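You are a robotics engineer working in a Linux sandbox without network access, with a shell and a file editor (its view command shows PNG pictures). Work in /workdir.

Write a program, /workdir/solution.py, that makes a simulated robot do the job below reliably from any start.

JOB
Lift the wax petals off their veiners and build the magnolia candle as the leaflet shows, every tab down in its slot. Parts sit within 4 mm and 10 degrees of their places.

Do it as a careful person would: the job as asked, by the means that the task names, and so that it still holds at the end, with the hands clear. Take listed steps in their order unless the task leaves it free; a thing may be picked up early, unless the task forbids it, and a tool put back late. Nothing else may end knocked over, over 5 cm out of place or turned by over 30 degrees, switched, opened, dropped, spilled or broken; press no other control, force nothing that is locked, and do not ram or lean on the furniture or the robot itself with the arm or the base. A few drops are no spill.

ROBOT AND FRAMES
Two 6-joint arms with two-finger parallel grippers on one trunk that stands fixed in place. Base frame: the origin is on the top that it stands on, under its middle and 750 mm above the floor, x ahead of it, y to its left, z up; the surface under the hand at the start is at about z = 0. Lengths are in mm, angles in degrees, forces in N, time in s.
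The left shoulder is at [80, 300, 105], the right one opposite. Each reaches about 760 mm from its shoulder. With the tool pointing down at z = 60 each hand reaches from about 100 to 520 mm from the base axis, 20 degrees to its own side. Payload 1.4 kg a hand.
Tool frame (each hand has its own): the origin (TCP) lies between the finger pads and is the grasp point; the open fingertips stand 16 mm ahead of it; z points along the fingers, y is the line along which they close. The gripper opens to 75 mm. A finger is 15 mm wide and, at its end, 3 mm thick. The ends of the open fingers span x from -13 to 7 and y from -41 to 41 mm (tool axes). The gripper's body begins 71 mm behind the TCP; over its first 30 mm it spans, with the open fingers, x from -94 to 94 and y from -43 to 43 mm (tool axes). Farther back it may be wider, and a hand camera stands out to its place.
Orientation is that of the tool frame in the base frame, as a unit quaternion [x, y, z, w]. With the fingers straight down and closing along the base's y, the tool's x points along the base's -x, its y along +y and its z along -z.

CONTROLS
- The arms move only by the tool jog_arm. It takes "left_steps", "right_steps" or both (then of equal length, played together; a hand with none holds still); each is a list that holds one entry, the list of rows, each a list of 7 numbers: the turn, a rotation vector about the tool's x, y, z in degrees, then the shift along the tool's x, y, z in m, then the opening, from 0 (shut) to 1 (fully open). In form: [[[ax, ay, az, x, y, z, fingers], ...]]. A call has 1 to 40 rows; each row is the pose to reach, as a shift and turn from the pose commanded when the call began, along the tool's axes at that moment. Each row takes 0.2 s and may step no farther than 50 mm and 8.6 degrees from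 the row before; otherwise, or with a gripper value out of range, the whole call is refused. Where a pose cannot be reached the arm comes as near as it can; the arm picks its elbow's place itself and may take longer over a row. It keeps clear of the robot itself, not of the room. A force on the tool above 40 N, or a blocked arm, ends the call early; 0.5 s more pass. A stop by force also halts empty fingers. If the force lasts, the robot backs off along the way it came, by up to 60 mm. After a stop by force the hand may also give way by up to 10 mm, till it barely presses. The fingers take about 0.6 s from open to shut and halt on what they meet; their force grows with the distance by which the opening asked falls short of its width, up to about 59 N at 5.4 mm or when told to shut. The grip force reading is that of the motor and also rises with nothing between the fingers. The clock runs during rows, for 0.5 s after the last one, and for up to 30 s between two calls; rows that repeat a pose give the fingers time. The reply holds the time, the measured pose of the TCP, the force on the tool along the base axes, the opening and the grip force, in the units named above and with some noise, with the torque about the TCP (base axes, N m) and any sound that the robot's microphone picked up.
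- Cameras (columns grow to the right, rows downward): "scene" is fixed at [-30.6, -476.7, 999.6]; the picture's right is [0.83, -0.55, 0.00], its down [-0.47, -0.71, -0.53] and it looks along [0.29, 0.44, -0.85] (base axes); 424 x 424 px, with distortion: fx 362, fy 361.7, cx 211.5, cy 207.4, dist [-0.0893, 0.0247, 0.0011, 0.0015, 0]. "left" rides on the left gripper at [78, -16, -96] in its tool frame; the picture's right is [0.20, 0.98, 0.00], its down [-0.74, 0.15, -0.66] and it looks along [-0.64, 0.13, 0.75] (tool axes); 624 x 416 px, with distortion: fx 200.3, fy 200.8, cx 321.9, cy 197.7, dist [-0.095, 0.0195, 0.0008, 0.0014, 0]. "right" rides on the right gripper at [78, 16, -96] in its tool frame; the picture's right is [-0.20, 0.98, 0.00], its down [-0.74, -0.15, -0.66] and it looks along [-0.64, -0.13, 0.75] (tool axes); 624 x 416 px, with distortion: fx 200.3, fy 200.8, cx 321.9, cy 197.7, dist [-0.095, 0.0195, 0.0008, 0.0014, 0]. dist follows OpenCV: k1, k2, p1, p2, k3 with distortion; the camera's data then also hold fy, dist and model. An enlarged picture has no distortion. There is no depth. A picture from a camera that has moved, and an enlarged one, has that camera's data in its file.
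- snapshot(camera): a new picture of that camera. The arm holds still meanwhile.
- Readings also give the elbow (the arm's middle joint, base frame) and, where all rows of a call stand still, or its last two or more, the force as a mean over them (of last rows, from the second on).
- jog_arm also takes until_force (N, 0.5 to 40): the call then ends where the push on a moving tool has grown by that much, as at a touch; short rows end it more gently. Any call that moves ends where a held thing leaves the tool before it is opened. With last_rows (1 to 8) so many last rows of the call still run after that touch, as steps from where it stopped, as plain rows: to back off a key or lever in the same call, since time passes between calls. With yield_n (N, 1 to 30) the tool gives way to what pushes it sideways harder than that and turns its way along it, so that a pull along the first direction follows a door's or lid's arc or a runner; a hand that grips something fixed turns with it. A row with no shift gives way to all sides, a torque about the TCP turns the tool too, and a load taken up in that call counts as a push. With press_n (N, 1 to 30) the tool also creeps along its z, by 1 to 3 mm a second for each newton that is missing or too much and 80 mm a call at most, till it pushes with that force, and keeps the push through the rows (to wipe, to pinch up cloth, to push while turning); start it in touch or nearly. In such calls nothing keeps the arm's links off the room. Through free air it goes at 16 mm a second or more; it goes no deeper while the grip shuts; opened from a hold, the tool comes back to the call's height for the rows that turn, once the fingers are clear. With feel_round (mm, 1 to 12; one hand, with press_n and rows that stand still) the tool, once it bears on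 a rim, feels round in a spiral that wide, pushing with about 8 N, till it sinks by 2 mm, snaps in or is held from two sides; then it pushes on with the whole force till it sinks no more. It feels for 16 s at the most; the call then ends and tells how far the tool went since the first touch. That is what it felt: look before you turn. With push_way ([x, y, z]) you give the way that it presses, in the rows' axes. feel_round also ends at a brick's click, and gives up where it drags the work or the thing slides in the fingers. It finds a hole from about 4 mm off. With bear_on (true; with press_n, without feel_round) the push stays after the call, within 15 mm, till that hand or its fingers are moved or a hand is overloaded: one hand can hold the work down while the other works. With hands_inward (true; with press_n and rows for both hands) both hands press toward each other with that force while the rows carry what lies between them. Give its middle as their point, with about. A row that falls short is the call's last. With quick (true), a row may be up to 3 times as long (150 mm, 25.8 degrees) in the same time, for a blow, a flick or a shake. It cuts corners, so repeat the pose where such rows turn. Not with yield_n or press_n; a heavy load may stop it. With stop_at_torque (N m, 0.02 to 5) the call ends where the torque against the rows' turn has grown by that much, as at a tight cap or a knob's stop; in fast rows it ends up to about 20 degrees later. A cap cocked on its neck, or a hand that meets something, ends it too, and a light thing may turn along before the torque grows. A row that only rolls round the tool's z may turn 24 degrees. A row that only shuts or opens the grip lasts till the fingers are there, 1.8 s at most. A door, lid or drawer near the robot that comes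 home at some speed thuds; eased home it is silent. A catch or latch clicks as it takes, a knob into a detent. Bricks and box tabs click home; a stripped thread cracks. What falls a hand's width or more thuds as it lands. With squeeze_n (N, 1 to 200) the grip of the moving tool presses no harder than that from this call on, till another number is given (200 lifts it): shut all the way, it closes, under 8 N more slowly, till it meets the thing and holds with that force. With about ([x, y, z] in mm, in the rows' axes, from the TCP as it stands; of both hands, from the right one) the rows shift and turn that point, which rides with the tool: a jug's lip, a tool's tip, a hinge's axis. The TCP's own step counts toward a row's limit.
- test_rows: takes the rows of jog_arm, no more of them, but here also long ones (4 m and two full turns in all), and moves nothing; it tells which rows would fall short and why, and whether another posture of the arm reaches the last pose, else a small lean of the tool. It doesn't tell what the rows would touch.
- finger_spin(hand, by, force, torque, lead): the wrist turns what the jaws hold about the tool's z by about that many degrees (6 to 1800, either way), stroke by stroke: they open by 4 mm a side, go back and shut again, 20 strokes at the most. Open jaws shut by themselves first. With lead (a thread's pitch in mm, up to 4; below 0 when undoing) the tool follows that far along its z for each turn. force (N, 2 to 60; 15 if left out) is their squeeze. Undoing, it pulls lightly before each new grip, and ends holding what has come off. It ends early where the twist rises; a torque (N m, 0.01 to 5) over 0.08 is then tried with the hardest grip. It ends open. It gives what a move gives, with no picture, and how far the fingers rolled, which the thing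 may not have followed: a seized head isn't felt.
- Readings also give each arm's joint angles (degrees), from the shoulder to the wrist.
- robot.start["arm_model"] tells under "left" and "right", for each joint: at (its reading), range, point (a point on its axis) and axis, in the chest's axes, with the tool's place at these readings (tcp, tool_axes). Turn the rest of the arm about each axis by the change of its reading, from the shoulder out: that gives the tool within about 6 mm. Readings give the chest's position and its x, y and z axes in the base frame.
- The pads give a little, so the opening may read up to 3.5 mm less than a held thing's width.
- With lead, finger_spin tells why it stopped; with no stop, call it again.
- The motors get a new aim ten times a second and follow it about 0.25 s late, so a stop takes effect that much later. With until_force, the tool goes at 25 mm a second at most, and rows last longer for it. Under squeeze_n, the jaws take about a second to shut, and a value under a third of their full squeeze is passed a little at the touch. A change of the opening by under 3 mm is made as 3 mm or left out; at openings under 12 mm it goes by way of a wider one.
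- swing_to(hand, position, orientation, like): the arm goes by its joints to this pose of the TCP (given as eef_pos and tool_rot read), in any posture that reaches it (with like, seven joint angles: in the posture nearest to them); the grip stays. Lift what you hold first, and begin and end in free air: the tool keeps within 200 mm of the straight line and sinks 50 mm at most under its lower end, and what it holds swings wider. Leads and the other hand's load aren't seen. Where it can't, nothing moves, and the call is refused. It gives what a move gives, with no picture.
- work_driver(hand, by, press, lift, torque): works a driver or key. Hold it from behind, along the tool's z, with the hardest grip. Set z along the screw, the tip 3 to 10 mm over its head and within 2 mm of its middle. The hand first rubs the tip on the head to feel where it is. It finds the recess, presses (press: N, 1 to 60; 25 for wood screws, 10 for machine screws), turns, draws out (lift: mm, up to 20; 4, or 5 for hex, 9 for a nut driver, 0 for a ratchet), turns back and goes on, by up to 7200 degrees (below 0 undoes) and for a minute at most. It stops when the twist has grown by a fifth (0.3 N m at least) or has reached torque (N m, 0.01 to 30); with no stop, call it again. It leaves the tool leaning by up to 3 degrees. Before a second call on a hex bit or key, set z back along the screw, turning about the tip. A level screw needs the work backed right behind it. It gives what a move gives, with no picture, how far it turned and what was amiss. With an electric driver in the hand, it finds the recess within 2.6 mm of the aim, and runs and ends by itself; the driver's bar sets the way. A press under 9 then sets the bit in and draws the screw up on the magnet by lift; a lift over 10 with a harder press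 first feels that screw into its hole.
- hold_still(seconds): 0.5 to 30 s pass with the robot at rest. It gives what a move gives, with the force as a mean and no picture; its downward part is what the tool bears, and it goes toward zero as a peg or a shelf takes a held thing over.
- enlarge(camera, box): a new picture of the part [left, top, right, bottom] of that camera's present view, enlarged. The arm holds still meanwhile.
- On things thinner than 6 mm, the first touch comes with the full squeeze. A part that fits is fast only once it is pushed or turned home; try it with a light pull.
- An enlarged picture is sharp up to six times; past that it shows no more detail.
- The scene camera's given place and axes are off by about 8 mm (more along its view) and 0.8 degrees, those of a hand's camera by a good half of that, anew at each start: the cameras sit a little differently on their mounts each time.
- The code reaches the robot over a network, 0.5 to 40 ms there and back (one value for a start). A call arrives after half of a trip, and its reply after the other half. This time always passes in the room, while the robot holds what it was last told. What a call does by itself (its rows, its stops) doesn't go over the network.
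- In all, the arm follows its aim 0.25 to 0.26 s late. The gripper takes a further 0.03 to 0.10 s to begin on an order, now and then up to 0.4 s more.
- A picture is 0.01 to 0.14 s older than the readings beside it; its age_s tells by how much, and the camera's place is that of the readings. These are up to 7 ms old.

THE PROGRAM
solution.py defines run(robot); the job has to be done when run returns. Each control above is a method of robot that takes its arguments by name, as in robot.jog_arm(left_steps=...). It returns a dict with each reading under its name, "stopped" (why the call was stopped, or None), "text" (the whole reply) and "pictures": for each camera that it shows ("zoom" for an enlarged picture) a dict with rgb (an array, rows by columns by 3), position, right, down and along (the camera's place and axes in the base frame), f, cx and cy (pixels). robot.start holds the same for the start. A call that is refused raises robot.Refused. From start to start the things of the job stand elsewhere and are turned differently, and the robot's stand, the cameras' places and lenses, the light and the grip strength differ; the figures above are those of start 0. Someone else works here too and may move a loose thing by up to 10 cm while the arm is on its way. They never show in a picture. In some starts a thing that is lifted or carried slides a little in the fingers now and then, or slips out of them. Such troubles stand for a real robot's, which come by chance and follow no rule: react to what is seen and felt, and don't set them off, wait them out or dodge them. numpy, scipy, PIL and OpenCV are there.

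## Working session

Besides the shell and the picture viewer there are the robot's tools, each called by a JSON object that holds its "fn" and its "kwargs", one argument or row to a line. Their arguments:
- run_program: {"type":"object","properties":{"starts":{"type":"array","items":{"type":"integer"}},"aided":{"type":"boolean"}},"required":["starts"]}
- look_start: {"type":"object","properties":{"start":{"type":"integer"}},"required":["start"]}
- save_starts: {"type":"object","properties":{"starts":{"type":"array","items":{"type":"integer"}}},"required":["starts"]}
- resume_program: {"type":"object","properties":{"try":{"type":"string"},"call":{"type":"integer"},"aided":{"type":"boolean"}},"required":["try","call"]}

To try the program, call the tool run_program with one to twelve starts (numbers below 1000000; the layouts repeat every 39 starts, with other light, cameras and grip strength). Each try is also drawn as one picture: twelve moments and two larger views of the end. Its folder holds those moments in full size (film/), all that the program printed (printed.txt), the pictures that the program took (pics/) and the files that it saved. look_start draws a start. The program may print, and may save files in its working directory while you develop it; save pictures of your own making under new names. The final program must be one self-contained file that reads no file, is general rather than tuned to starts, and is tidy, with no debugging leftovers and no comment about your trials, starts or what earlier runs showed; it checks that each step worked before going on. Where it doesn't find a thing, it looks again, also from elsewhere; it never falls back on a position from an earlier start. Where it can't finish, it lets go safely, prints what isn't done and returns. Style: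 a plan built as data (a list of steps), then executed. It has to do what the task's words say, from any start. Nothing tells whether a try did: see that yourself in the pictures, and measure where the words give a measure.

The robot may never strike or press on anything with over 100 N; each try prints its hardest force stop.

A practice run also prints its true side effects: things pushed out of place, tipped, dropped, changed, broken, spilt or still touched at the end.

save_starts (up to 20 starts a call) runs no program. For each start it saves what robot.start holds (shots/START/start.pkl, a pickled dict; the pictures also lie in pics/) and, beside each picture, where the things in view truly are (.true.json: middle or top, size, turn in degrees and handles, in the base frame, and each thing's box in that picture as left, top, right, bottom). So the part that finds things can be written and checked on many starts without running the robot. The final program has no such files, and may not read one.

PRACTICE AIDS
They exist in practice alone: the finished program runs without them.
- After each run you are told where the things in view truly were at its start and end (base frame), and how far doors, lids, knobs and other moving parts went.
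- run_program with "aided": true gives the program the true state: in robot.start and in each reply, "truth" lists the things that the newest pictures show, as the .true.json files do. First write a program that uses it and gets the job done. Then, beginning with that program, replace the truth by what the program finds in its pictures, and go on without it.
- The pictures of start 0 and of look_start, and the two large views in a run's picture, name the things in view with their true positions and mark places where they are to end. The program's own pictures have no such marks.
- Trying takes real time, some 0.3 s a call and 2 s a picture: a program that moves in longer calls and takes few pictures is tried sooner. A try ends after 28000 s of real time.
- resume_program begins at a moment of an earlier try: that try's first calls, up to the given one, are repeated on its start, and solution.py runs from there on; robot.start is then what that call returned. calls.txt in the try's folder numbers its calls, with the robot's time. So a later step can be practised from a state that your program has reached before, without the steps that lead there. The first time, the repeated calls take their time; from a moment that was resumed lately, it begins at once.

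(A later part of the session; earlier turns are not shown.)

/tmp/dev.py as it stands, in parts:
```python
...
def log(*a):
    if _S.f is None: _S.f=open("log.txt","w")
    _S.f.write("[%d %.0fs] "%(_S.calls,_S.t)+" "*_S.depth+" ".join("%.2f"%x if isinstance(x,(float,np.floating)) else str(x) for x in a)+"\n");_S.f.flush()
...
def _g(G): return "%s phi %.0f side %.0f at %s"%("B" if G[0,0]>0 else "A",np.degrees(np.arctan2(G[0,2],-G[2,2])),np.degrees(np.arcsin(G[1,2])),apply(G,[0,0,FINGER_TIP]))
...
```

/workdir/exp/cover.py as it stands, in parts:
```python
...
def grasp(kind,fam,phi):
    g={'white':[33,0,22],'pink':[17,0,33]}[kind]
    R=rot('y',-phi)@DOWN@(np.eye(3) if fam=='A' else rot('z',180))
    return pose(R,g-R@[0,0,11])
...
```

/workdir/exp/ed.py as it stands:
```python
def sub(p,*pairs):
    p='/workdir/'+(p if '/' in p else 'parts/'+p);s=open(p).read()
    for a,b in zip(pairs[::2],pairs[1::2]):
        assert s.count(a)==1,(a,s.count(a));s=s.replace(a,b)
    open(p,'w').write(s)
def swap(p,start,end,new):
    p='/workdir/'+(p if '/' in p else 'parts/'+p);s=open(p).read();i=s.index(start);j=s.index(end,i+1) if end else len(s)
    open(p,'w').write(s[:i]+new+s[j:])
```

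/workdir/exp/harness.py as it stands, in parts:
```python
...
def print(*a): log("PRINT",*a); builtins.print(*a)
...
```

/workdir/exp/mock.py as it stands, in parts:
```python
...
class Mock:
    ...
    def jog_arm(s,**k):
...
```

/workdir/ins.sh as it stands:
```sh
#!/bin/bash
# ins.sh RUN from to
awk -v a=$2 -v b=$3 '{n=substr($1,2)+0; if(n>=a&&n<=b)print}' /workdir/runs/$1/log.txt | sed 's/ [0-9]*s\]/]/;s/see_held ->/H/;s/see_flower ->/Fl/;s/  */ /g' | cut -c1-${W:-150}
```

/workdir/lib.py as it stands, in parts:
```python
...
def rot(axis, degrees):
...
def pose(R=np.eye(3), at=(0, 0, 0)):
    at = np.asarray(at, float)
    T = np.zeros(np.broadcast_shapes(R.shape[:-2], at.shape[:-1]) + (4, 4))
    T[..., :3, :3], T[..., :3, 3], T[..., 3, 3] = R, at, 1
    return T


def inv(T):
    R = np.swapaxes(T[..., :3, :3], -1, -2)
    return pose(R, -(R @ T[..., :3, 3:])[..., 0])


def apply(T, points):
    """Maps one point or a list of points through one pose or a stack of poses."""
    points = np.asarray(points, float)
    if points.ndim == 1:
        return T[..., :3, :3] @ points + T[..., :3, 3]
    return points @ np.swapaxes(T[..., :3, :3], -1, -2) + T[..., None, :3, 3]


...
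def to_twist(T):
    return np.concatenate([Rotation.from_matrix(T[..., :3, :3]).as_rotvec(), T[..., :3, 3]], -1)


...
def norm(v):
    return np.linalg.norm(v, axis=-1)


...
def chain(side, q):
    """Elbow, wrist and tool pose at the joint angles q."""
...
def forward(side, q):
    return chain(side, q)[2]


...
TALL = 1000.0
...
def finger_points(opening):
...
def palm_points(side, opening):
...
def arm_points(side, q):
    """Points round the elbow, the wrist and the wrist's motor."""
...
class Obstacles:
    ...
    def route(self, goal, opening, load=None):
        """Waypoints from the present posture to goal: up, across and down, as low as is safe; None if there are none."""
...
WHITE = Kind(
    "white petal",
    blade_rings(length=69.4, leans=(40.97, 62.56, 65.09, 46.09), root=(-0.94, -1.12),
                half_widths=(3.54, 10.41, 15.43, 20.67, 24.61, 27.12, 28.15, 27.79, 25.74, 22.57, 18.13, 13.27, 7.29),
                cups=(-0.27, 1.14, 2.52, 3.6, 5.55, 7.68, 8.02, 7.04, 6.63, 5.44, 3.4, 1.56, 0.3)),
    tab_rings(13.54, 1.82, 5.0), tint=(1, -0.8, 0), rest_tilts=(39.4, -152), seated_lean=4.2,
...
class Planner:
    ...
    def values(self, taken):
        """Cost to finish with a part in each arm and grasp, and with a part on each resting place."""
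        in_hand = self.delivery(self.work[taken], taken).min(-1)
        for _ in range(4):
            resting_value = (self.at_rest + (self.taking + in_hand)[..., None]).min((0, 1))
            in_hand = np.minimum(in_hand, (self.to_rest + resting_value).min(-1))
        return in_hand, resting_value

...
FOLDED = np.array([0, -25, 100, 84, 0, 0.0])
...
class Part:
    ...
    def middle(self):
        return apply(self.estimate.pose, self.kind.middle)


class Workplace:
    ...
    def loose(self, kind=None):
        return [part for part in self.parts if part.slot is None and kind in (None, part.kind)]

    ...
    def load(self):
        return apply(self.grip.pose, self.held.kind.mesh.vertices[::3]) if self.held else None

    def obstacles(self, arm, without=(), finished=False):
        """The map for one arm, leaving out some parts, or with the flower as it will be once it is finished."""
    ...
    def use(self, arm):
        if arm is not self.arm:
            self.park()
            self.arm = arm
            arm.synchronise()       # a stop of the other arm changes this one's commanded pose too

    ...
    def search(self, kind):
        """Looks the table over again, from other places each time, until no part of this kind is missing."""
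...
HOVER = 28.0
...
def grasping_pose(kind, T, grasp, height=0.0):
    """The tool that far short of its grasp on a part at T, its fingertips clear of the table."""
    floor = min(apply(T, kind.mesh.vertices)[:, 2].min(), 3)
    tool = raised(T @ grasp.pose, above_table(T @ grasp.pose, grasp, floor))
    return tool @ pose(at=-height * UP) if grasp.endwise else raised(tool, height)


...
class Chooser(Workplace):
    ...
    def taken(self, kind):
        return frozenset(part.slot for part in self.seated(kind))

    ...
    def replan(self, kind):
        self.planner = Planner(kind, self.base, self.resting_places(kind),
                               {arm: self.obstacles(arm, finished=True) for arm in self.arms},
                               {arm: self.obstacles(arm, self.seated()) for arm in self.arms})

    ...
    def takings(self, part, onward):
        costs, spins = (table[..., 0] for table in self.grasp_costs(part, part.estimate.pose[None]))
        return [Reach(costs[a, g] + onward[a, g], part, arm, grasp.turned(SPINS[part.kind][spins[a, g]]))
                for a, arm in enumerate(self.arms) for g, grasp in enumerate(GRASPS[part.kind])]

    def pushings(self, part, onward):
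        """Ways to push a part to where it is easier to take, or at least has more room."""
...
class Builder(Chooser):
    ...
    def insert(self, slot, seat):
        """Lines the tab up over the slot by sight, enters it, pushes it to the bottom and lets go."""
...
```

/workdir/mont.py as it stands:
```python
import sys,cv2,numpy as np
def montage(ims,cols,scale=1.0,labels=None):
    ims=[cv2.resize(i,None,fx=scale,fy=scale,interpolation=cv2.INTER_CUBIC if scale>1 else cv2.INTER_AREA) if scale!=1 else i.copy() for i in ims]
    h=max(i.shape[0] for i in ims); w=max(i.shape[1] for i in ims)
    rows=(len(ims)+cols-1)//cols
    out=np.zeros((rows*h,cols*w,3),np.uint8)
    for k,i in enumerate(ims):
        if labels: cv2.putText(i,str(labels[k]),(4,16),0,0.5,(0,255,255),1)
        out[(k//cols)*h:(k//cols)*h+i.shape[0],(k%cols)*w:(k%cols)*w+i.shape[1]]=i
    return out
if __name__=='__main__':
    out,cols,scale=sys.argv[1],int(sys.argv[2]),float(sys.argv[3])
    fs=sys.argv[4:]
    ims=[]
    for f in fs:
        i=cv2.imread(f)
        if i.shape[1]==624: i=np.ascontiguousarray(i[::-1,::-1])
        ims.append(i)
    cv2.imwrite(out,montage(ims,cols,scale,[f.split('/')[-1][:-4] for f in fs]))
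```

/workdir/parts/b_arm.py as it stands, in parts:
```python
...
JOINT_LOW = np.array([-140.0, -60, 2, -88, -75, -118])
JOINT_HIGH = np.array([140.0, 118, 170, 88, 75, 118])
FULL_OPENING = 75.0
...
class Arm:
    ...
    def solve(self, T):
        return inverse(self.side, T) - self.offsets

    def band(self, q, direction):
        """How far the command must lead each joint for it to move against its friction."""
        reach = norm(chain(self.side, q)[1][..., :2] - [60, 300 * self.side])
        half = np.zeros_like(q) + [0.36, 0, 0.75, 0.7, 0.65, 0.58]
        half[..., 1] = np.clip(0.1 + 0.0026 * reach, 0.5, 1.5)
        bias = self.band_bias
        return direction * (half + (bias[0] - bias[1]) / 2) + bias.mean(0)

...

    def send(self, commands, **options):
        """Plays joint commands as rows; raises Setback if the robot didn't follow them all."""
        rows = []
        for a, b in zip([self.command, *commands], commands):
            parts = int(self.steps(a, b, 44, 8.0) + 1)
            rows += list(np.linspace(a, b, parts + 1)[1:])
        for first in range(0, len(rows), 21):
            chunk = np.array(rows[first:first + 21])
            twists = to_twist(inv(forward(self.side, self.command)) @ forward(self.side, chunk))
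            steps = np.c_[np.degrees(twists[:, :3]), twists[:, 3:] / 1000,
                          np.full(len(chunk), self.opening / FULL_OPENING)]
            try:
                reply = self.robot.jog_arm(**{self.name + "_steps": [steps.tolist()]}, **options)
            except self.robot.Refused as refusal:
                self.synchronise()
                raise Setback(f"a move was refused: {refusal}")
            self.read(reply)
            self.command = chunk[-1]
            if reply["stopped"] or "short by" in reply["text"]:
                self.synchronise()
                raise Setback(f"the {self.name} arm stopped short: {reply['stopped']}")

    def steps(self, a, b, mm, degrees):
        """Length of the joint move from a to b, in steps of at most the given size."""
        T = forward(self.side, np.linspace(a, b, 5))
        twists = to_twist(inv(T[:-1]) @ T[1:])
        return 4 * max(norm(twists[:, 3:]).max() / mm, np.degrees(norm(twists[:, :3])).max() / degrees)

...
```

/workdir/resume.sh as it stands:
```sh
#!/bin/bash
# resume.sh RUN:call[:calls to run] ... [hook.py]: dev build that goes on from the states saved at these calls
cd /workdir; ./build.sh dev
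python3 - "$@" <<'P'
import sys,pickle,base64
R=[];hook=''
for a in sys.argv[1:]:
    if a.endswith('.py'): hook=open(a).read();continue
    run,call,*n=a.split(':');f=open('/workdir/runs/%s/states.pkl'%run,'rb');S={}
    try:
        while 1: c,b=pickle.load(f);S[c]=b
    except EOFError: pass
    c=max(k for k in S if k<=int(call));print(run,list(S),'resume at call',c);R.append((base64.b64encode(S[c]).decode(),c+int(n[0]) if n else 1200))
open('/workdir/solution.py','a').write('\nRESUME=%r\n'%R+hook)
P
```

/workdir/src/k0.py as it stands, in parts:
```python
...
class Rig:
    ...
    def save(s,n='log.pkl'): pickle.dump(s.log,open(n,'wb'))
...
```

{"fn": "run_program", "kwargs": {
  "starts": [0],
  "aided": true
}}

```text
start 0: the program ran to its end; ended at 67 s after 3211 calls; force stops 0; side effects: none; picture: runs/035_start0/film.png
truly, at the start (base frame, mm): large white petal middle [193.0, 114.0, 2.0], turned 24.0 degrees; large white petal middle [171.0, 290.0, 5.0], turned 96.0 degrees; large white petal middle [296.0, 485.0, 2.0], turned -126.0 degrees; large white petal middle [479.0, 293.0, 2.0], turned 84.0 degrees; large white petal middle [463.0, 111.0, 2.0], turned 150.0 degrees; small pink petal middle [456.0, -45.0, 2.0], turned -165.0 degrees; small pink petal middle [242.0, 24.0, 2.0], turned 12.0 degrees; small pink petal middle [253.0, -343.0, 2.0], turned 84.0 degrees; small pink petal middle [338.0, -51.0, 2.0], turned 81.0 degrees; small pink petal middle [153.0, -120.0, 2.0], turned 80.0 degrees; yellow candle heart middle [501.0, -409.0, 26.0], turned 30.0 degrees; peg block middle [395.0, -325.0, 8.0], turned -90.0 degrees; large casting veiner middle [399.0, 330.0, 19.0], turned 0.0 degrees; large casting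 veiner middle [399.0, 245.0, 19.0], turned 0.0 degrees; small casting veiner middle [392.0, -240.0, 22.0], turned 0.0 degrees; small casting veiner middle [267.0, -295.0, 22.0], turned 0.0 degrees
truly, at the end (base frame, mm): large white petal middle [193.0, 114.0, 2.0], turned 24.0 degrees; large white petal middle [171.0, 290.0, 5.0], turned 96.0 degrees; large white petal middle [296.0, 485.0, 2.0], turned -126.0 degrees; large white petal middle [479.0, 293.0, 2.0], turned 84.0 degrees; large white petal middle [463.0, 111.0, 2.0], turned 150.0 degrees; small pink petal middle [456.0, -45.0, 2.0], turned -165.0 degrees; small pink petal middle [242.0, 24.0, 2.0], turned 12.0 degrees; small pink petal middle [253.0, -343.0, 2.0], turned 84.0 degrees; small pink petal middle [338.0, -51.0, 2.0], turned 81.0 degrees; small pink petal middle [153.0, -120.0, 2.0], turned 80.0 degrees; yellow candle heart middle [501.0, -409.0, 26.0], turned 30.0 degrees; large casting veiner middle [399.0, 245.0, 19.0], turned 0.0 degrees; large casting veiner middle [274.0, 215.0, 19.0], turned 0.0 degrees; flower base middle [335.0, 45.0, 18.0], turned -90.0 degrees; small casting veiner middle [267.0, -295.0, 22.0], turned 0.0 degrees; large casting veiner middle [399.0, 330.0, 19.0], turned 0.0 degrees
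3200 924.6060574054718
```

```bash
cd /workdir/exp && cat > g1.py <<'E'
import sys,pickle,re;sys.path.insert(0,'/workdir')
from lib import *
from collections import Counter
np.set_printoptions(precision=0,suppress=True,linewidth=160)
D=[(*d,np.array(FOLDED)) for d in pickle.load(open('../runs/028_start0/body.pkl','rb'))]+pickle.load(open('../runs/035_start0/body.pkl','rb'))
free=[];bad=[];c=Counter()
for Q,o,t,oq in D:
    m=re.search(r'\(row (\d+): ([^;]*); short by ([\d.]+) mm and ([\d.]+)',t)
    if not m: c[t[:30]]+=1;free+=[np.r_[q,o,oq] for q in Q[[15,-8,-4,-1]]];continue
    k=int(m[1])-1;c[m[2]]+=1
    if 'body' in m[2] or 'other' in m[2] or 'itself' in m[2]:
        step=norm(forward(1,Q[k])[:3,3]-forward(1,Q[k-1])[:3,3])
        if step<14 and k>6: bad.append(np.r_[Q[k]+(Q[k-1]-Q[k])*min(float(m[3])/step,1.0),o,oq,float(m[3]),step])
    free+=[np.r_[q,o,oq] for q in Q[max(k-6,0):max(k-1,0):2]]
free,bad=np.array(free),np.array(bad);print(c,free.shape,bad.shape)
np.savez('guard.npz',free=free,bad=bad)
p=forward(1,bad[:,:6])[:,:3,3]
print(np.histogram(p[:,1],np.arange(-400,601,100)));print(np.percentile(bad[:,-2:],[5,50,95],axis=0))
E
python3 g1.py; python3 -c "import torch" ; python3 -c "import matplotlib; print('mpl')"; nproc
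```

```text
Counter({'every row is in reach': 2526, "the arm would meet the robot's body": 1746, 'the arm would meet the other arm': 76, 'joint 6 at its end (1 is at the shoulder)': 27, 'joint 4 at its end (1 is at the shoulder)': 19, 'joint 4, 6 at its end (1 is at the shoulder)': 6}) (15668, 13) (1614, 15)
(array([  0,  31,  72, 120, 169, 330, 302, 353, 234,   3]), array([-400, -300, -200, -100,    0,  100,  200,  300,  400,  500,  600]))
[[3. 4.]
 [6. 6.]
 [9. 8.]]
2Traceback (most recent call last):
  File "<string>", line 1, in <module>
    import torch
ModuleNotFoundError: No module named 'torch'
Traceback (most recent call last):
  File "<string>", line 1, in <module>
    import matplotlib; print('mpl')
    ^^^^^^^^^^^^^^^^^
ModuleNotFoundError: No module named 'matplotlib'
```

```bash
cd /workdir/exp && cat > g2.py <<'E'
import sys,pickle,re;sys.path.insert(0,'/workdir')
from lib import *
np.set_printoptions(precision=0,suppress=True,linewidth=160)
Z=np.load('guard.npz');free,bad=Z['free'],Z['bad']
def prep(X):
    q,o,oq=X[:,:6],X[:,6]*75,X[:,7:13];e,w,T=chain(1,q);oe,ow,oT=chain(-1,oq)
    R4=rot("z",q[:,0])@rot("y",q[:,1:4].sum(-1)-180)
    return dict(T=T,W=pose(R4,w),e=e,w=w,o=o,sh=np.array([60,300,105.])+rot('z',q[:,0])@[20,0,0],osh=np.array([60,-300,105.])+rot('z',oq[:,0])@[20,0,0],oe=oe,ow=ow,oT=oT)
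# tool spheres x,y,z,r ; finger spheres (mirrored, + opening/2) ; wrist spheres
TS=np.array([[-44,0,-75,35],[-44,0,-110,35],[-44,0,-160,32],[85,-16,-100,25],[40,-10,-112,15],[-44,35,-70,25],[-44,-35,-70,25],[-85,0,-60,15.]])
FS=np.array([[0,2,10,6],[-12,5,-15,14],[-30,10,-40,20],[-75,10,-55,18.]])
WS=np.array([[0,0,0,32],[0,0,74,32],[70,0,0,25],[80,0,50,25.]])
B=np.array([-60,25, 0,25,50, 30,35, 36, 28,30., 36])  # mast x,r ; foot x,h,r ; base h,r ; shoulder r; upper r; forearm r; elbow r
x0=np.r_[TS.ravel(),FS.ravel(),WS.ravel(),B]
def seg(P,a,b):
    a=np.broadcast_to(a,P[:,0].shape)[:,None];d=np.broadcast_to(b,P[:,0].shape)[:,None]-a;t=np.clip(((P-a)*d).sum(-1)/((d*d).sum(-1)+1e-6),0,1);return norm(P-a-t[...,None]*d)
def split(x):
    a,b,c=TS.size,FS.size,WS.size;return x[:a].reshape(-1,4),x[a:a+b].reshape(-1,4),x[a+b:a+b+c].reshape(-1,4),x[a+b+c:]
def dist(x,d):
    ts,fs,ws,B=split(x);T=d['T']
    f=np.concatenate([(fs[None,:,:3]+d['o'][:,None,None]/2*np.array([0,1,0]))*[1,s,1] for s in(1,-1)],1)
    P=np.concatenate([apply(T,ts[:,:3]),f@T[:,:3,:3].transpose(0,2,1)+T[:,None,:3,3],apply(d['W'],ws[:,:3]),np.linspace(d['w']+d['W'][:,:3,2]*74,d['e'],7,axis=1)[:,1:]],1)
    r=np.r_[ts[:,3],fs[:,3],fs[:,3],ws[:,3],[B[9]]*6]
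    own=np.r_[np.zeros(len(r)-6),[999]*6]
    C=[seg(P,[B[0],0,0],[B[0],0,900])-B[1],seg(P,[B[2],0,0],[B[2],0,B[3]])-B[4],seg(P,[60,300,0],[60,300,B[5]])-B[6],norm(P-d['sh'][:,None])-B[7],seg(P,d['sh'],d['e'])-B[8]+own,
       seg(P,[60,-300,0],[60,-300,B[5]])-B[6],norm(P-d['osh'][:,None])-B[7],seg(P,d['osh'],d['oe'])-B[8],seg(P,d['oe'],d['ow'])-B[10],seg(P,d['ow'],d['oT'][:,:3,3])-B[10]]
    return np.stack(C,1)-r
def clear(x,d,s):
    D=dist(x,d).reshape(len(d['o']),-1);m=D.min(1);return m-s*np.log(np.exp(-(D-m[:,None])/s).sum(1))
if __name__=='__main__':
    db=prep(bad);x=x0.copy();dF=prep(free)
    for s,fs in((4,8),(2,4),(1,2)):
        c=clear(x,dF,s);k=np.argsort(c)[:2000];df=prep(free[k])
        res=lambda x:np.r_[clear(x,db,s),np.minimum(clear(x,df,s),0),(x-x0)/8]
        x=least_squares(res,x,loss='soft_l1',f_scale=fs,max_nfev=10).x
        print(np.percentile(clear(x,db,.1),[1,5,25,50,75,95,99]),np.percentile(clear(x,dF,.1),[0,.1,1,5]),flush=True)
    np.save('guard_x.npy',x)
    for a in split(x): print(a)
    D=dist(x,db);m=D.reshape(len(D),-1).argmin(1);from collections import Counter
    print(Counter((m//D.shape[2]).tolist()),Counter((m%D.shape[2]).tolist()))
E
time OMP_NUM_THREADS=1 python3 g2.py
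```

```text
[-12.  -9.  -3.   1.   7.  26.  38.] [-26. -12.  -5.   1.]
[-12.  -7.  -3.   1.   7.  24.  34.] [-38. -13.  -3.   2.]
[-10.  -6.  -2.   1.   7.  24.  35.] [-33. -10.  -3.   2.]
[[ -46.   -3.  -75.   37.]
 [ -50.   26.  -72.   46.]
 [ -69.  -59. -101.   12.]
 [  82.  -19. -109.   23.]
 [  21.  -12. -118.   21.]
 [   1.   57.  -63.   15.]
 [  -8.  -43.  -62.   29.]
 [-111.    0.  -60.   -6.]]
[[  9.  31.  32.   0.]
 [-20. -39.  10.  33.]
 [ 43.  54. -12. -25.]
 [-82.  22. -62.  19.]]
[[ 16.  18. -33.  45.]
 [ -6.  -6.  74.  19.]
 [ 70.  25. -29.  44.]
 [ 48.  26.  44.  53.]]
[-6. -5. -2. 79. 32.  2. 62. 44. 35. 14. 24.]
Counter({3: 812, 4: 298, 1: 281, 0: 89, 2: 57, 7: 33, 6: 24, 5: 18, 9: 2}) Counter({3: 586, 6: 225, 5: 218, 15: 114, 1: 79, 18: 57, 9: 56, 11: 43, 2: 38, 12: 38, 10: 32, 13: 27, 8: 26, 19: 24, 14: 18, 7: 13, 17: 5, 4: 5, 16: 4, 20: 3, 0: 1, 21: 1, 22: 1})
real	1m20.115s
user	1m19.672s
sys	0m0.386s
```

```bash
cd /workdir && cat > /tmp/e.py <<'E'
import sys; sys.path.insert(0,'/workdir/exp')
from ed import *
swap('b_arm.py','''        for first in range(0, len(rows), 21):''','''            except self.robot.Refused as refusal:''','''        for first in range(0, len(rows), 21):
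            chunk = np.array(rows[first:first + 21])
            try:
                reply = self.robot.jog_arm(**self.as_rows(chunk, self.opening), **options)
''')
sub('b_arm.py','''    def send(self, commands, **options):''','''    def as_rows(self, commands, opening):
        twists = to_twist(inv(forward(self.side, self.command)) @ forward(self.side, commands))
        rows = np.c_[np.degrees(twists[:, :3]), twists[:, 3:] / 1000, np.full(len(twists), opening / FULL_OPENING)]
        return {self.name + "_steps": [rows.tolist()]}

    def can_follow(self, waypoints, opening):
        """Asks the robot, which keeps clear of itself, whether it would go all the way through these waypoints."""
        legs = [np.linspace(a, b, int(self.steps(a, b, 20, 6)) + 2) for a, b in zip([self.q, *waypoints], waypoints)]
        path = np.concatenate([leg + self.band(leg, np.sign(leg[-1] - leg[0])) for leg in legs])
        path = np.clip(path[np.linspace(0, len(path) - 1, 40).astype(int)], JOINT_LOW + 0.5, JOINT_HIGH - 0.5)
        try:
            return "would meet" not in self.robot.test_rows(**self.as_rows(path, opening))["text"]
        except self.robot.Refused:
            return True

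    def send(self, commands, **options):''')
E
python3 /tmp/e.py; sed -n '/def as_rows/,/def steps/p' parts/b_arm.py; cat exp/ed.py
cat > /tmp/hook.py <<'E'
def hook(b):
    part=min(b.loose(WHITE),key=lambda p:p.middle[0]);b.replan(WHITE)
    onward=b.planner.taking+np.minimum(b.planner.values(b.taken(WHITE))[0],400)
    global ROBOT_BODY
    for body in (ROBOT_BODY,(((60, 300), 45, 140), ((60, -300), 45, 140), ((0, 0), 40, 100), ((-60, 0), 40, TALL))):
      ROBOT_BODY=body;log("BODY",body)
      R=[r for r in b.takings(part,onward)+b.pushings(part,onward) if r.cost<np.inf]
      for arm in b.arms:
        b.use(arm)
        for r in sorted(R,key=lambda r:r.cost):
            if r.arm is not arm: continue
            T=[grasping_pose(WHITE,part.estimate.pose,r.grasp,h) for h in (HOVER,0)]
            if r.stroke is not None: T.append(pose(at=r.stroke)@T[-1])
            q=arm.solve(np.array(T));route=b.obstacles(arm).route(q[0],r.grasp.opening)
            log(arm.name,"%.1f"%r.cost,_g(r.grasp.pose)[:20],r.stroke if r.stroke is None else r.stroke.round(),q[1].round(),"route",route is not None,arm.can_follow((route or [q[0]])+list(q[1:]),r.grasp.opening))
    raise RuntimeError
E
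./resume.sh 034_start12:307:400 /tmp/hook.py
```

```text
    def as_rows(self, commands, opening):
        twists = to_twist(inv(forward(self.side, self.command)) @ forward(self.side, commands))
        rows = np.c_[np.degrees(twists[:, :3]), twists[:, 3:] / 1000, np.full(len(twists), opening / FULL_OPENING)]
        return {self.name + "_steps": [rows.tolist()]}

    def can_follow(self, waypoints, opening):
        """Asks the robot, which keeps clear of itself, whether it would go all the way through these waypoints."""
        legs = [np.linspace(a, b, int(self.steps(a, b, 20, 6)) + 2) for a, b in zip([self.q, *waypoints], waypoints)]
        path = np.concatenate([leg + self.band(leg, np.sign(leg[-1] - leg[0])) for leg in legs])
        path = np.clip(path[np.linspace(0, len(path) - 1, 40).astype(int)], JOINT_LOW + 0.5, JOINT_HIGH - 0.5)
        try:
            return "would meet" not in self.robot.test_rows(**self.as_rows(path, opening))["text"]
        except self.robot.Refused:
            return True

    def send(self, commands, **options):
        """Plays joint commands as rows; raises Setback if the robot didn't follow them all."""
        rows = []
        for a, b in zip([self.command, *commands], commands):
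            parts = int(self.steps(a, b, 44, 8.0) + 1)
            rows += list(np.linspace(a, b, parts + 1)[1:])
        for first in range(0, len(rows), 21):
            chunk = np.array(rows[first:first + 21])
            try:
                reply = self.robot.jog_arm(**self.as_rows(chunk, self.opening), **options)
            except self.robot.Refused as refusal:
                self.synchronise()
                raise Setback(f"a move was refused: {refusal}")
            self.read(reply)
            self.command = chunk[-1]
            if reply["stopped"] or "short by" in reply["text"]:
                self.synchronise()
                raise Setback(f"the {self.name} arm stopped short: {reply['stopped']}")

    def steps(self, a, b, mm, degrees):
def sub(p,*pairs):
    p='/workdir/'+(p if '/' in p else 'parts/'+p);s=open(p).read()
    for a,b in zip(pairs[::2],pairs[1::2]):
        assert s.count(a)==1,(a,s.count(a));s=s.replace(a,b)
    open(p,'w').write(s)
def swap(p,start,end,new):
    p='/workdir/'+(p if '/' in p else 'parts/'+p);s=open(p).read();i=s.index(start);j=s.index(end,i+1) if end else len(s)
    open(p,'w').write(s[:i]+new+s[j:])
034_start12 [116, 145, 165, 167, 187, 229, 257, 307, 311, 323, 331, 355, 385, 388, 396, 408, 431, 445, 454, 461, 473, 485, 494, 513, 521, 528, 535, 542] resume at call 307
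```

{"fn": "resume_program", "kwargs": {
  "try": "034_start12",
  "call": 307,
  "aided": true
}}

```text
start 12: the program ran to its end; ended at 485 s after 75 calls; force stops 0; side effects: none; picture: runs/036_start12/film.png
truly, at the start (base frame, mm): large white petal middle [414.0, 98.0, 2.0], turned -151.0 degrees; large white petal middle [45.0, 158.0, 2.0], turned -154.0 degrees; large white petal middle [361.0, 453.0, 2.0], turned 69.0 degrees; large white petal middle [141.0, 142.0, 2.0], turned -106.0 degrees; large white petal middle [457.0, 278.0, 4.0], turned -137.0 degrees; small pink petal middle [406.0, -140.0, 2.0], turned 174.0 degrees; small pink petal middle [244.0, -413.0, 2.0], turned 145.0 degrees; small pink petal middle [116.0, -114.0, 2.0], turned 155.0 degrees; small pink petal middle [274.0, 118.0, 2.0], turned 90.0 degrees; small pink petal middle [413.0, -8.0, 2.0], turned 70.0 degrees; yellow candle heart middle [338.0, -125.0, 26.0], turned -36.0 degrees; large casting veiner middle [414.0, 304.0, 19.0], turned -25.0 degrees; small casting veiner middle [342.0, -290.0, 22.0], turned 0.0 degrees; large casting veiner middle [349.0, 195.0, 19.0], turned 0.0 degrees; peg block middle [345.0, -375.0, 8.0], turned -90.0 degrees; small casting veiner middle [342.0, -205.0, 22.0], turned 0.0 degrees
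truly, at the end (base frame, mm): large white petal middle [335.0, 31.0, 39.0], turned 36.0 degrees; large white petal middle [45.0, 158.0, 2.0], turned -154.0 degrees; large white petal middle [335.0, -41.0, 39.0], turned -36.0 degrees; large white petal middle [266.0, -64.0, 39.0], turned -108.0 degrees; large white petal middle [457.0, 278.0, 4.0], turned -137.0 degrees; small pink petal middle [406.0, -140.0, 2.0], turned 174.0 degrees; small pink petal middle [244.0, -413.0, 2.0], turned 145.0 degrees; small pink petal middle [130.0, 27.0, 2.0], turned 92.0 degrees; small pink petal middle [331.0, 355.0, 2.0], turned -119.0 degrees; yellow candle heart middle [338.0, -125.0, 26.0], turned -36.0 degrees; small casting veiner middle [217.0, -345.0, 22.0], turned 0.0 degrees; large casting veiner middle [224.0, 335.0, 19.0], turned 0.0 degrees; small casting veiner middle [217.0, -260.0, 22.0], turned 0.0 degrees; peg block middle [345.0, -375.0, 8.0], turned -90.0 degrees; large casting veiner middle [224.0, 250.0, 19.0], turned 0.0 degrees; small casting veiner middle [342.0, -290.0, 22.0], turned 0.0 degrees
Traceback (most recent call last):
  File "solution.py", line 2273, in run
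    try: (_resumed if RESUME else _run)(_Robot(robot))
         ~~~~~~~~~~~~~~~~~~~~~~~~~~~~~~^^^^^^^^^^^^^^^
  File "solution.py", line 2266, in _resumed
    b,name=_load(robot,blob);del PLAN[:[s.name for s in PLAN].index(name)];b.arm.read(robot.hold_still(seconds=.5));_S.b=b;hook(b);cls=Builder
                                                                                                                           ~~~~^^^
  File "solution.py", line 2293, in hook
    raise RuntimeError
RuntimeError
```

```bash
cd /workdir && W=140 ./ins.sh 036_start12 0 9999 | cut -d' ' -f2- | head -80; python3 shot.py 034_start12 317 330 -c 2 -s 1
```

```text
BODY (((60, 300), 72, 165), ((60, -300), 72, 165), ((0, 0), 50, 130), ((-60, 0), 55, 1000.0))
TEXT right hand would fall short: row 38, 39, 40 (row 38: the arm would meet the robot's body; short by 15.0 mm and 1.0 degrees; no cl
right 6.0 B phi 39 side -20 at None [80. 38. 80. 44. 13. 55.] route True False
TEXT right hand would fall short: row 38, 39, 40 (row 38: the arm would meet the robot's body; short by 18.0 mm and 1.0 degrees; no cl
right 11.1 B phi 55 side -19 at None [76. 50. 62. 61. 26. 48.] route True False
TEXT right hand would fall short: row 36, 37, 38, 39, 40 (row 36: the arm would meet the robot's body; short by 12.0 mm and 0.0 degree
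right 15.5 B phi 28 side -20 at [-46. 0. 0.] [ 80. 26. 100. 31. 5. 78.] route True False
TEXT right hand would fall short: row 40 (row 40: the arm would meet the robot's body; short by 34.0 mm and 0.0 degrees; no clear post
right 19.5 B phi 28 side -20 at [-40. 23. 0.] [ 81. 21. 107. 28. 4. 79.] route True False
TEXT right hand would fall short: row 40 (row 40: the arm would meet the robot's body; short by 15.0 mm and 0.0 degrees; no clear post
right 29.1 B phi 28 side -20 at [-23. 40. 0.] [ 83. 16. 113. 26. 3. 81.] route True False
TEXT left hand would fall short: row 38, 39, 40 (row 38: the arm would meet the robot's body; short by 12.0 mm and 0.0 degrees; no cle
left 6.0 B phi 39 side 0 at [ None [-57. -30. 151. 61. -1. -83.] route True False
TEXT left hand would fall short: row 33, 34, 35, 36, 37, 38, 39, 40 (row 33: the arm would meet the robot's body; short by 9.0 mm and 
left 6.1 A phi 67 side 0 at [ None [-56. -28. 150. 65. -29. 99.] route True False
TEXT left hand would fall short: row 31, 32, 33, 34, 35, 36, 37, 38, 39, 40 (row 31: the arm would meet the robot's body; short by 16.
left 6.3 B phi 54 side 0 at [ None [-39. -21. 151. 60. -14. -63.] route True False
TEXT left hand would fall short: row 36, 37, 38, 39, 40 (row 36: the arm would meet the robot's body; short by 14.0 mm and 0.0 degrees
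left 6.5 B phi 39 side -20 at None [-60. -6. 139. 70. 1. -85.] route True False
TEXT left hand would fall short: row 33, 34, 35, 36, 37, 38, 39, 40 (row 33: the arm would meet the robot's body; short by 10.0 mm and
left 7.1 B phi 58 side -8 at [76. 0. 0.] [-74. -19. 151. 55. -21. -74.] route True False
TEXT left hand would fall short: row 37, 38, 39, 40 (row 37: the arm would meet the robot's body; short by 23.0 mm and 1.0 degrees; no
left 8.8 A phi 58 side -8 at [-32. -19. 0.] [-63. -17. 143. 65. -19. 72.] route True False
TEXT left hand would fall short: row 30, 31, 32, 33, 34, 35, 36, 37, 38, 39, 40 (row 30: the arm would meet the robot's body; short by
left 9.5 B phi 28 side -20 at [-66. -38. 0.] [-64. -4. 136. 69. 9. -67.] route True False
TEXT left hand would fall short: row 36, 37, 38, 39, 40 (row 36: the arm would meet the robot's body; short by 11.0 mm and 0.0 degrees
left 9.9 B phi 58 side -8 at [46. 0. 0.] [-81. -13. 146. 52. -21. -36.] route True False
TEXT left hand would fall short: row 39, 40 (row 39: the arm would meet the robot's body; short by 8.0 mm and 0.0 degrees; no clear po
left 10.3 B phi 38 side 0 at [ [-46. 0. 0.] [-67. -14. 141. 55. 0. -24.] route True False
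TEXT left hand would fall short: row 39, 40 (row 39: the arm would meet the robot's body; short by 7.0 mm and 0.0 degrees; no clear po
left 10.3 B phi 58 side -8 at [40. 23. 0.] [-80. -6. 140. 51. -21. -35.] route True False
TEXT left hand would fall short: row 39, 40 (row 39: the arm would meet the robot's body; short by 5.0 mm and 0.0 degrees; no clear po
left 10.9 B phi 38 side 0 at [ [-40. 23. 0.] [-73. -10. 137. 54. 0. -29.] route True False
TEXT left hand would fall short: row 35, 38, 39, 40 (row 35: the arm would meet the robot's body; short by 11.0 mm and 0.0 degrees; no
left 11.5 B phi 58 side -8 at [66. 38. 0.] [-74. -11. 146. 53. -21. -75.] route True False
TEXT left hand would fall short: row 36, 37, 38, 39, 40 (row 36: the arm would meet the robot's body; short by 15.0 mm and 0.0 degrees
left 12.2 B phi 55 side -19 at None [-46. -2. 140. 69. -9. -72.] route True False
TEXT left hand would fall short: row 30, 31, 32, 33, 34, 35, 36, 37, 38, 39, 40 (row 30: the arm would meet the robot's body; short by
left 13.2 B phi 38 side 0 at [ [-76. 0. 0.] [-59. -20. 145. 57. 0. -60.] route True False
TEXT left hand would fall short: row 31, 32, 33, 34, 35, 36, 37, 38, 39, 40 (row 31: the arm would meet the robot's body; short by 19.
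left 13.4 B phi 58 side -8 at [ 58. -34. 0.] [-73. -17. 149. 56. -21. -29.] route True False
TEXT left hand would fall short: row 32, 33, 34, 35, 36, 37, 38, 39, 40 (row 32: the arm would meet the robot's body; short by 18.0 mm
left 13.5 B phi 58 side -8 at [ 32. -19. 0.] [-73. -17. 149. 56. -21. -29.] route True False
TEXT left hand would fall short: row 31, 32, 33, 34, 35, 36, 37, 38, 39, 40 (row 31: the arm would meet the robot's body; short by 14.
left 14.4 B phi 28 side -20 at [-23. -40. 0.] [-71. -9. 141. 70. 7. -74.] route True False
TEXT left hand would fall short: row 33, 34, 35, 36, 37, 38, 39, 40 (row 33: the arm would meet the robot's body; short by 14.0 mm and
left 14.5 B phi 28 side -20 at [ -0. -37. 0.] [-79. -8. 141. 71. 4. -82.] route True False
TEXT left hand would fall short: row 31, 32, 33, 34, 35, 36, 37, 38, 39, 40 (row 31: the arm would meet the robot's body; short by 14.
left 16.1 B phi 28 side -20 at [ 38. -66. 0.] [-88. -10. 142. 72. 1. -89.] route True False
TEXT left hand would fall short: row 31, 32, 33, 34, 35, 36, 37, 38, 39, 40 (row 31: the arm would meet the robot's body; short by 5.0
left 16.2 B phi 28 side -20 at [ 23. -40. 0.] [-88. -10. 142. 72. 1. -89.] route True False
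TEXT left hand would fall short: row 40 (row 40: the arm would meet the robot's body; short by 17.0 mm and 0.0 degrees; no clear postu
left 19.9 B phi 38 side 0 at [ [-23. 40. 0.] [-78. -6. 134. 54. 0. -35.] route True False
TEXT left hand would fall short: row 40 (row 40: the arm would meet the robot's body; short by 10.0 mm and 0.0 degrees; no clear postu
left 20.3 B phi 58 side -8 at [23. 40. 0.] [-75. 0. 135. 52. -21. -31.] route True False
TEXT left hand would fall short: row 40 (row 40: the arm would meet the robot's body; short by 12.0 mm and 0.0 degrees; no clear postu
left 21.2 B phi 38 side 0 at [ [ 0. 46. 0.] [-85. -5. 133. 54. 0. -41.] route True False
TEXT left hand would fall short: row 39, 40 (row 39: the arm would meet the robot's body; short by 15.0 mm and 0.0 degrees; no clear p
left 22.6 B phi 58 side -8 at [-66. 38. 0.] [-57. 3. 132. 59. -18. -12.] route True False
TEXT left hand would fall short: row 38, 39, 40 (row 38: the arm would meet the robot's body; short by 7.0 mm and 0.0 degrees; no clea
left 26.0 B phi 38 side 0 at [ [-38. 66. 0.] [-78. -6. 134. 54. 0. -35.] route True False
TEXT left hand would fall short: row 37, 38, 39, 40 (row 37: the arm would meet the robot's body; short by 8.0 mm and 0.0 degrees; no 
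left 27.5 B phi 58 side -8 at [38. 66. 0.] [-70. -5. 141. 53. -20. -70.] route True False
TEXT left hand would fall short: row 39, 40 (row 39: the arm would meet the robot's body; short by 22.0 mm and 0.0 degrees; no clear p
left 29.7 B phi 38 side 0 at [ [ 0. 76. 0.] [-85. -5. 133. 54. 0. -41.] route True False
BODY (((60, 300), 45, 140), ((60, -300), 45, 140), ((0, 0), 40, 100), ((-60, 0), 40, 1000.0))
TEXT right hand would fall short: row 38, 39, 40 (row 38: the arm would meet the robot's body; short by 15.0 mm and 1.0 degrees; no cl
right 6.0 B phi 39 side -20 at None [80. 38. 80. 44. 13. 55.] route True False
TEXT right hand would fall short: row 38, 39, 40 (row 38: the arm would meet the robot's body; short by 18.0 mm and 1.0 degrees; no cl
right 11.1 B phi 55 side -19 at None [76. 50. 62. 61. 26. 48.] route True False
TEXT right hand would fall short: row 36, 37, 38, 39, 40 (row 36: the arm would meet the robot's body; short by 11.0 mm and 0.0 degree
right 15.1 B phi 28 side -20 at [-46. 0. 0.] [ 80. 26. 100. 31. 5. 78.] route True False
TEXT right hand would fall short: row 40 (row 40: the arm would meet the robot's body; short by 34.0 mm and 0.0 degrees; no clear post
right 19.5 B phi 28 side -20 at [-40. 23. 0.] [ 81. 21. 107. 28. 4. 79.] route True False
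TEXT right hand would fall short: row 40 (row 40: the arm would meet the robot's body; short by 15.0 mm and 0.0 degrees; no clear post
right 29.1 B phi 28 side -20 at [-23. 40. 0.] [ 83. 16. 113. 26. 3. 81.] route True False
TEXT left hand would fall short: row 37, 38, 39, 40 (row 37: the arm would meet the robot's body; short by 18.0 mm and 0.0 degrees; no
left 4.1 B phi 32 side 0 at [ None [ -89. -27. 147. 64. 6. -114.] route True False
TEXT left hand would fall short: row 31, 32, 33, 34, 35, 36, 37, 38, 39, 40 (row 31: the arm would meet the robot's body; short by 11.
left 6.0 B phi 39 side 0 at [ None [-57. -30. 151. 61. -1. -83.] route True False
```

View /workdir/v/s.png

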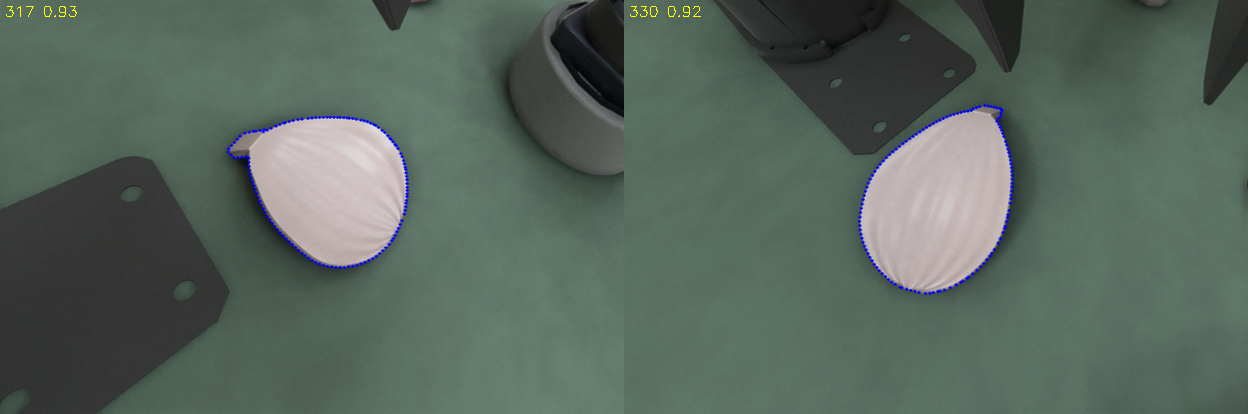

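```bash
cd /workdir/exp && cat > g3.py <<'E'
import sys,pickle,re;sys.path.insert(0,'/workdir')
from lib import *
D=[(*d,np.array(FOLDED)) for d in pickle.load(open('../runs/028_start0/body.pkl','rb'))]+pickle.load(open('../runs/035_start0/body.pkl','rb'))
P=[];R=[];U=[]
for Q,o,t,oq in D:
    m=re.search(r'\(row (\d+): ([^;]*); short by ([\d.]+) mm and ([\d.]+)',t)
    k=int(m[1])-1 if m else len(Q)
    if k<9: continue
    q=Q[8:k];T=forward(1,q);p=apply(T,np.r_[finger_points(o*75),palm_points(1,o*75)])
    P.append(np.r_[p.reshape(-1,3),arm_points(1,q).reshape(-1,3)])
    loc=(p-[60,300,0])@rot('z',q[:,0]);R.append(loc.reshape(-1,3))
    U.append(((loc-[20,0,105])@rot('y',q[:,1])).reshape(-1,3))
P,R,U=map(np.concatenate,(P,R,U));print(P.shape)
def im(X,a,b,ra,rb,lab,s=1.4):
    h=np.histogram2d(X[:,a],X[:,b],[np.arange(*ra,3),np.arange(*rb,3)])[0]
    g=np.uint8(np.where(h>0,255-np.clip(60+30*np.log(h+1e-9),0,200),0));g=cv2.cvtColor(cv2.resize(g,None,fx=3*s,fy=3*s,interpolation=0),cv2.COLOR_GRAY2BGR)
    for v in range(-400,601,50):
        y=int((v-ra[0])*s);x=int((v-rb[0])*s);c=(0,0,255) if v in(0,300) else (0,140,0)
        cv2.line(g,(0,y),(2000,y),c,1);cv2.line(g,(x,0),(x,2000),c,1)
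    g=np.ascontiguousarray(g[::-1]);cv2.putText(g,lab,(4,14),0,.5,(0,255,255),1);return g
M=P.copy();M[:,1]=abs(M[:,1])
A=[im(M[(M[:,2]>a)&(M[:,2]<b)],0,1,(-100,200),(0,450),'z %d-%d'%(a,b),1.1) for a,b in((0,25),(25,45),(45,70),(70,110),(110,160),(160,260))]
B=[im(R[(R[:,2]>a)&(R[:,2]<b)],0,1,(-100,200),(-225,225),'link1 z %d-%d'%(a,b),1.1) for a,b in((45,75),(75,135))]+[im(U[abs(U[:,1])<25],0,2,(-100,200),(-150,300),'upper',1.1)]
cv2.imwrite('../v/s.png',np.vstack([np.hstack(A[:3]),np.hstack(A[3:]),np.hstack(B)]))
E
python3 g3.py
```

```text
(16925440, 3)
```

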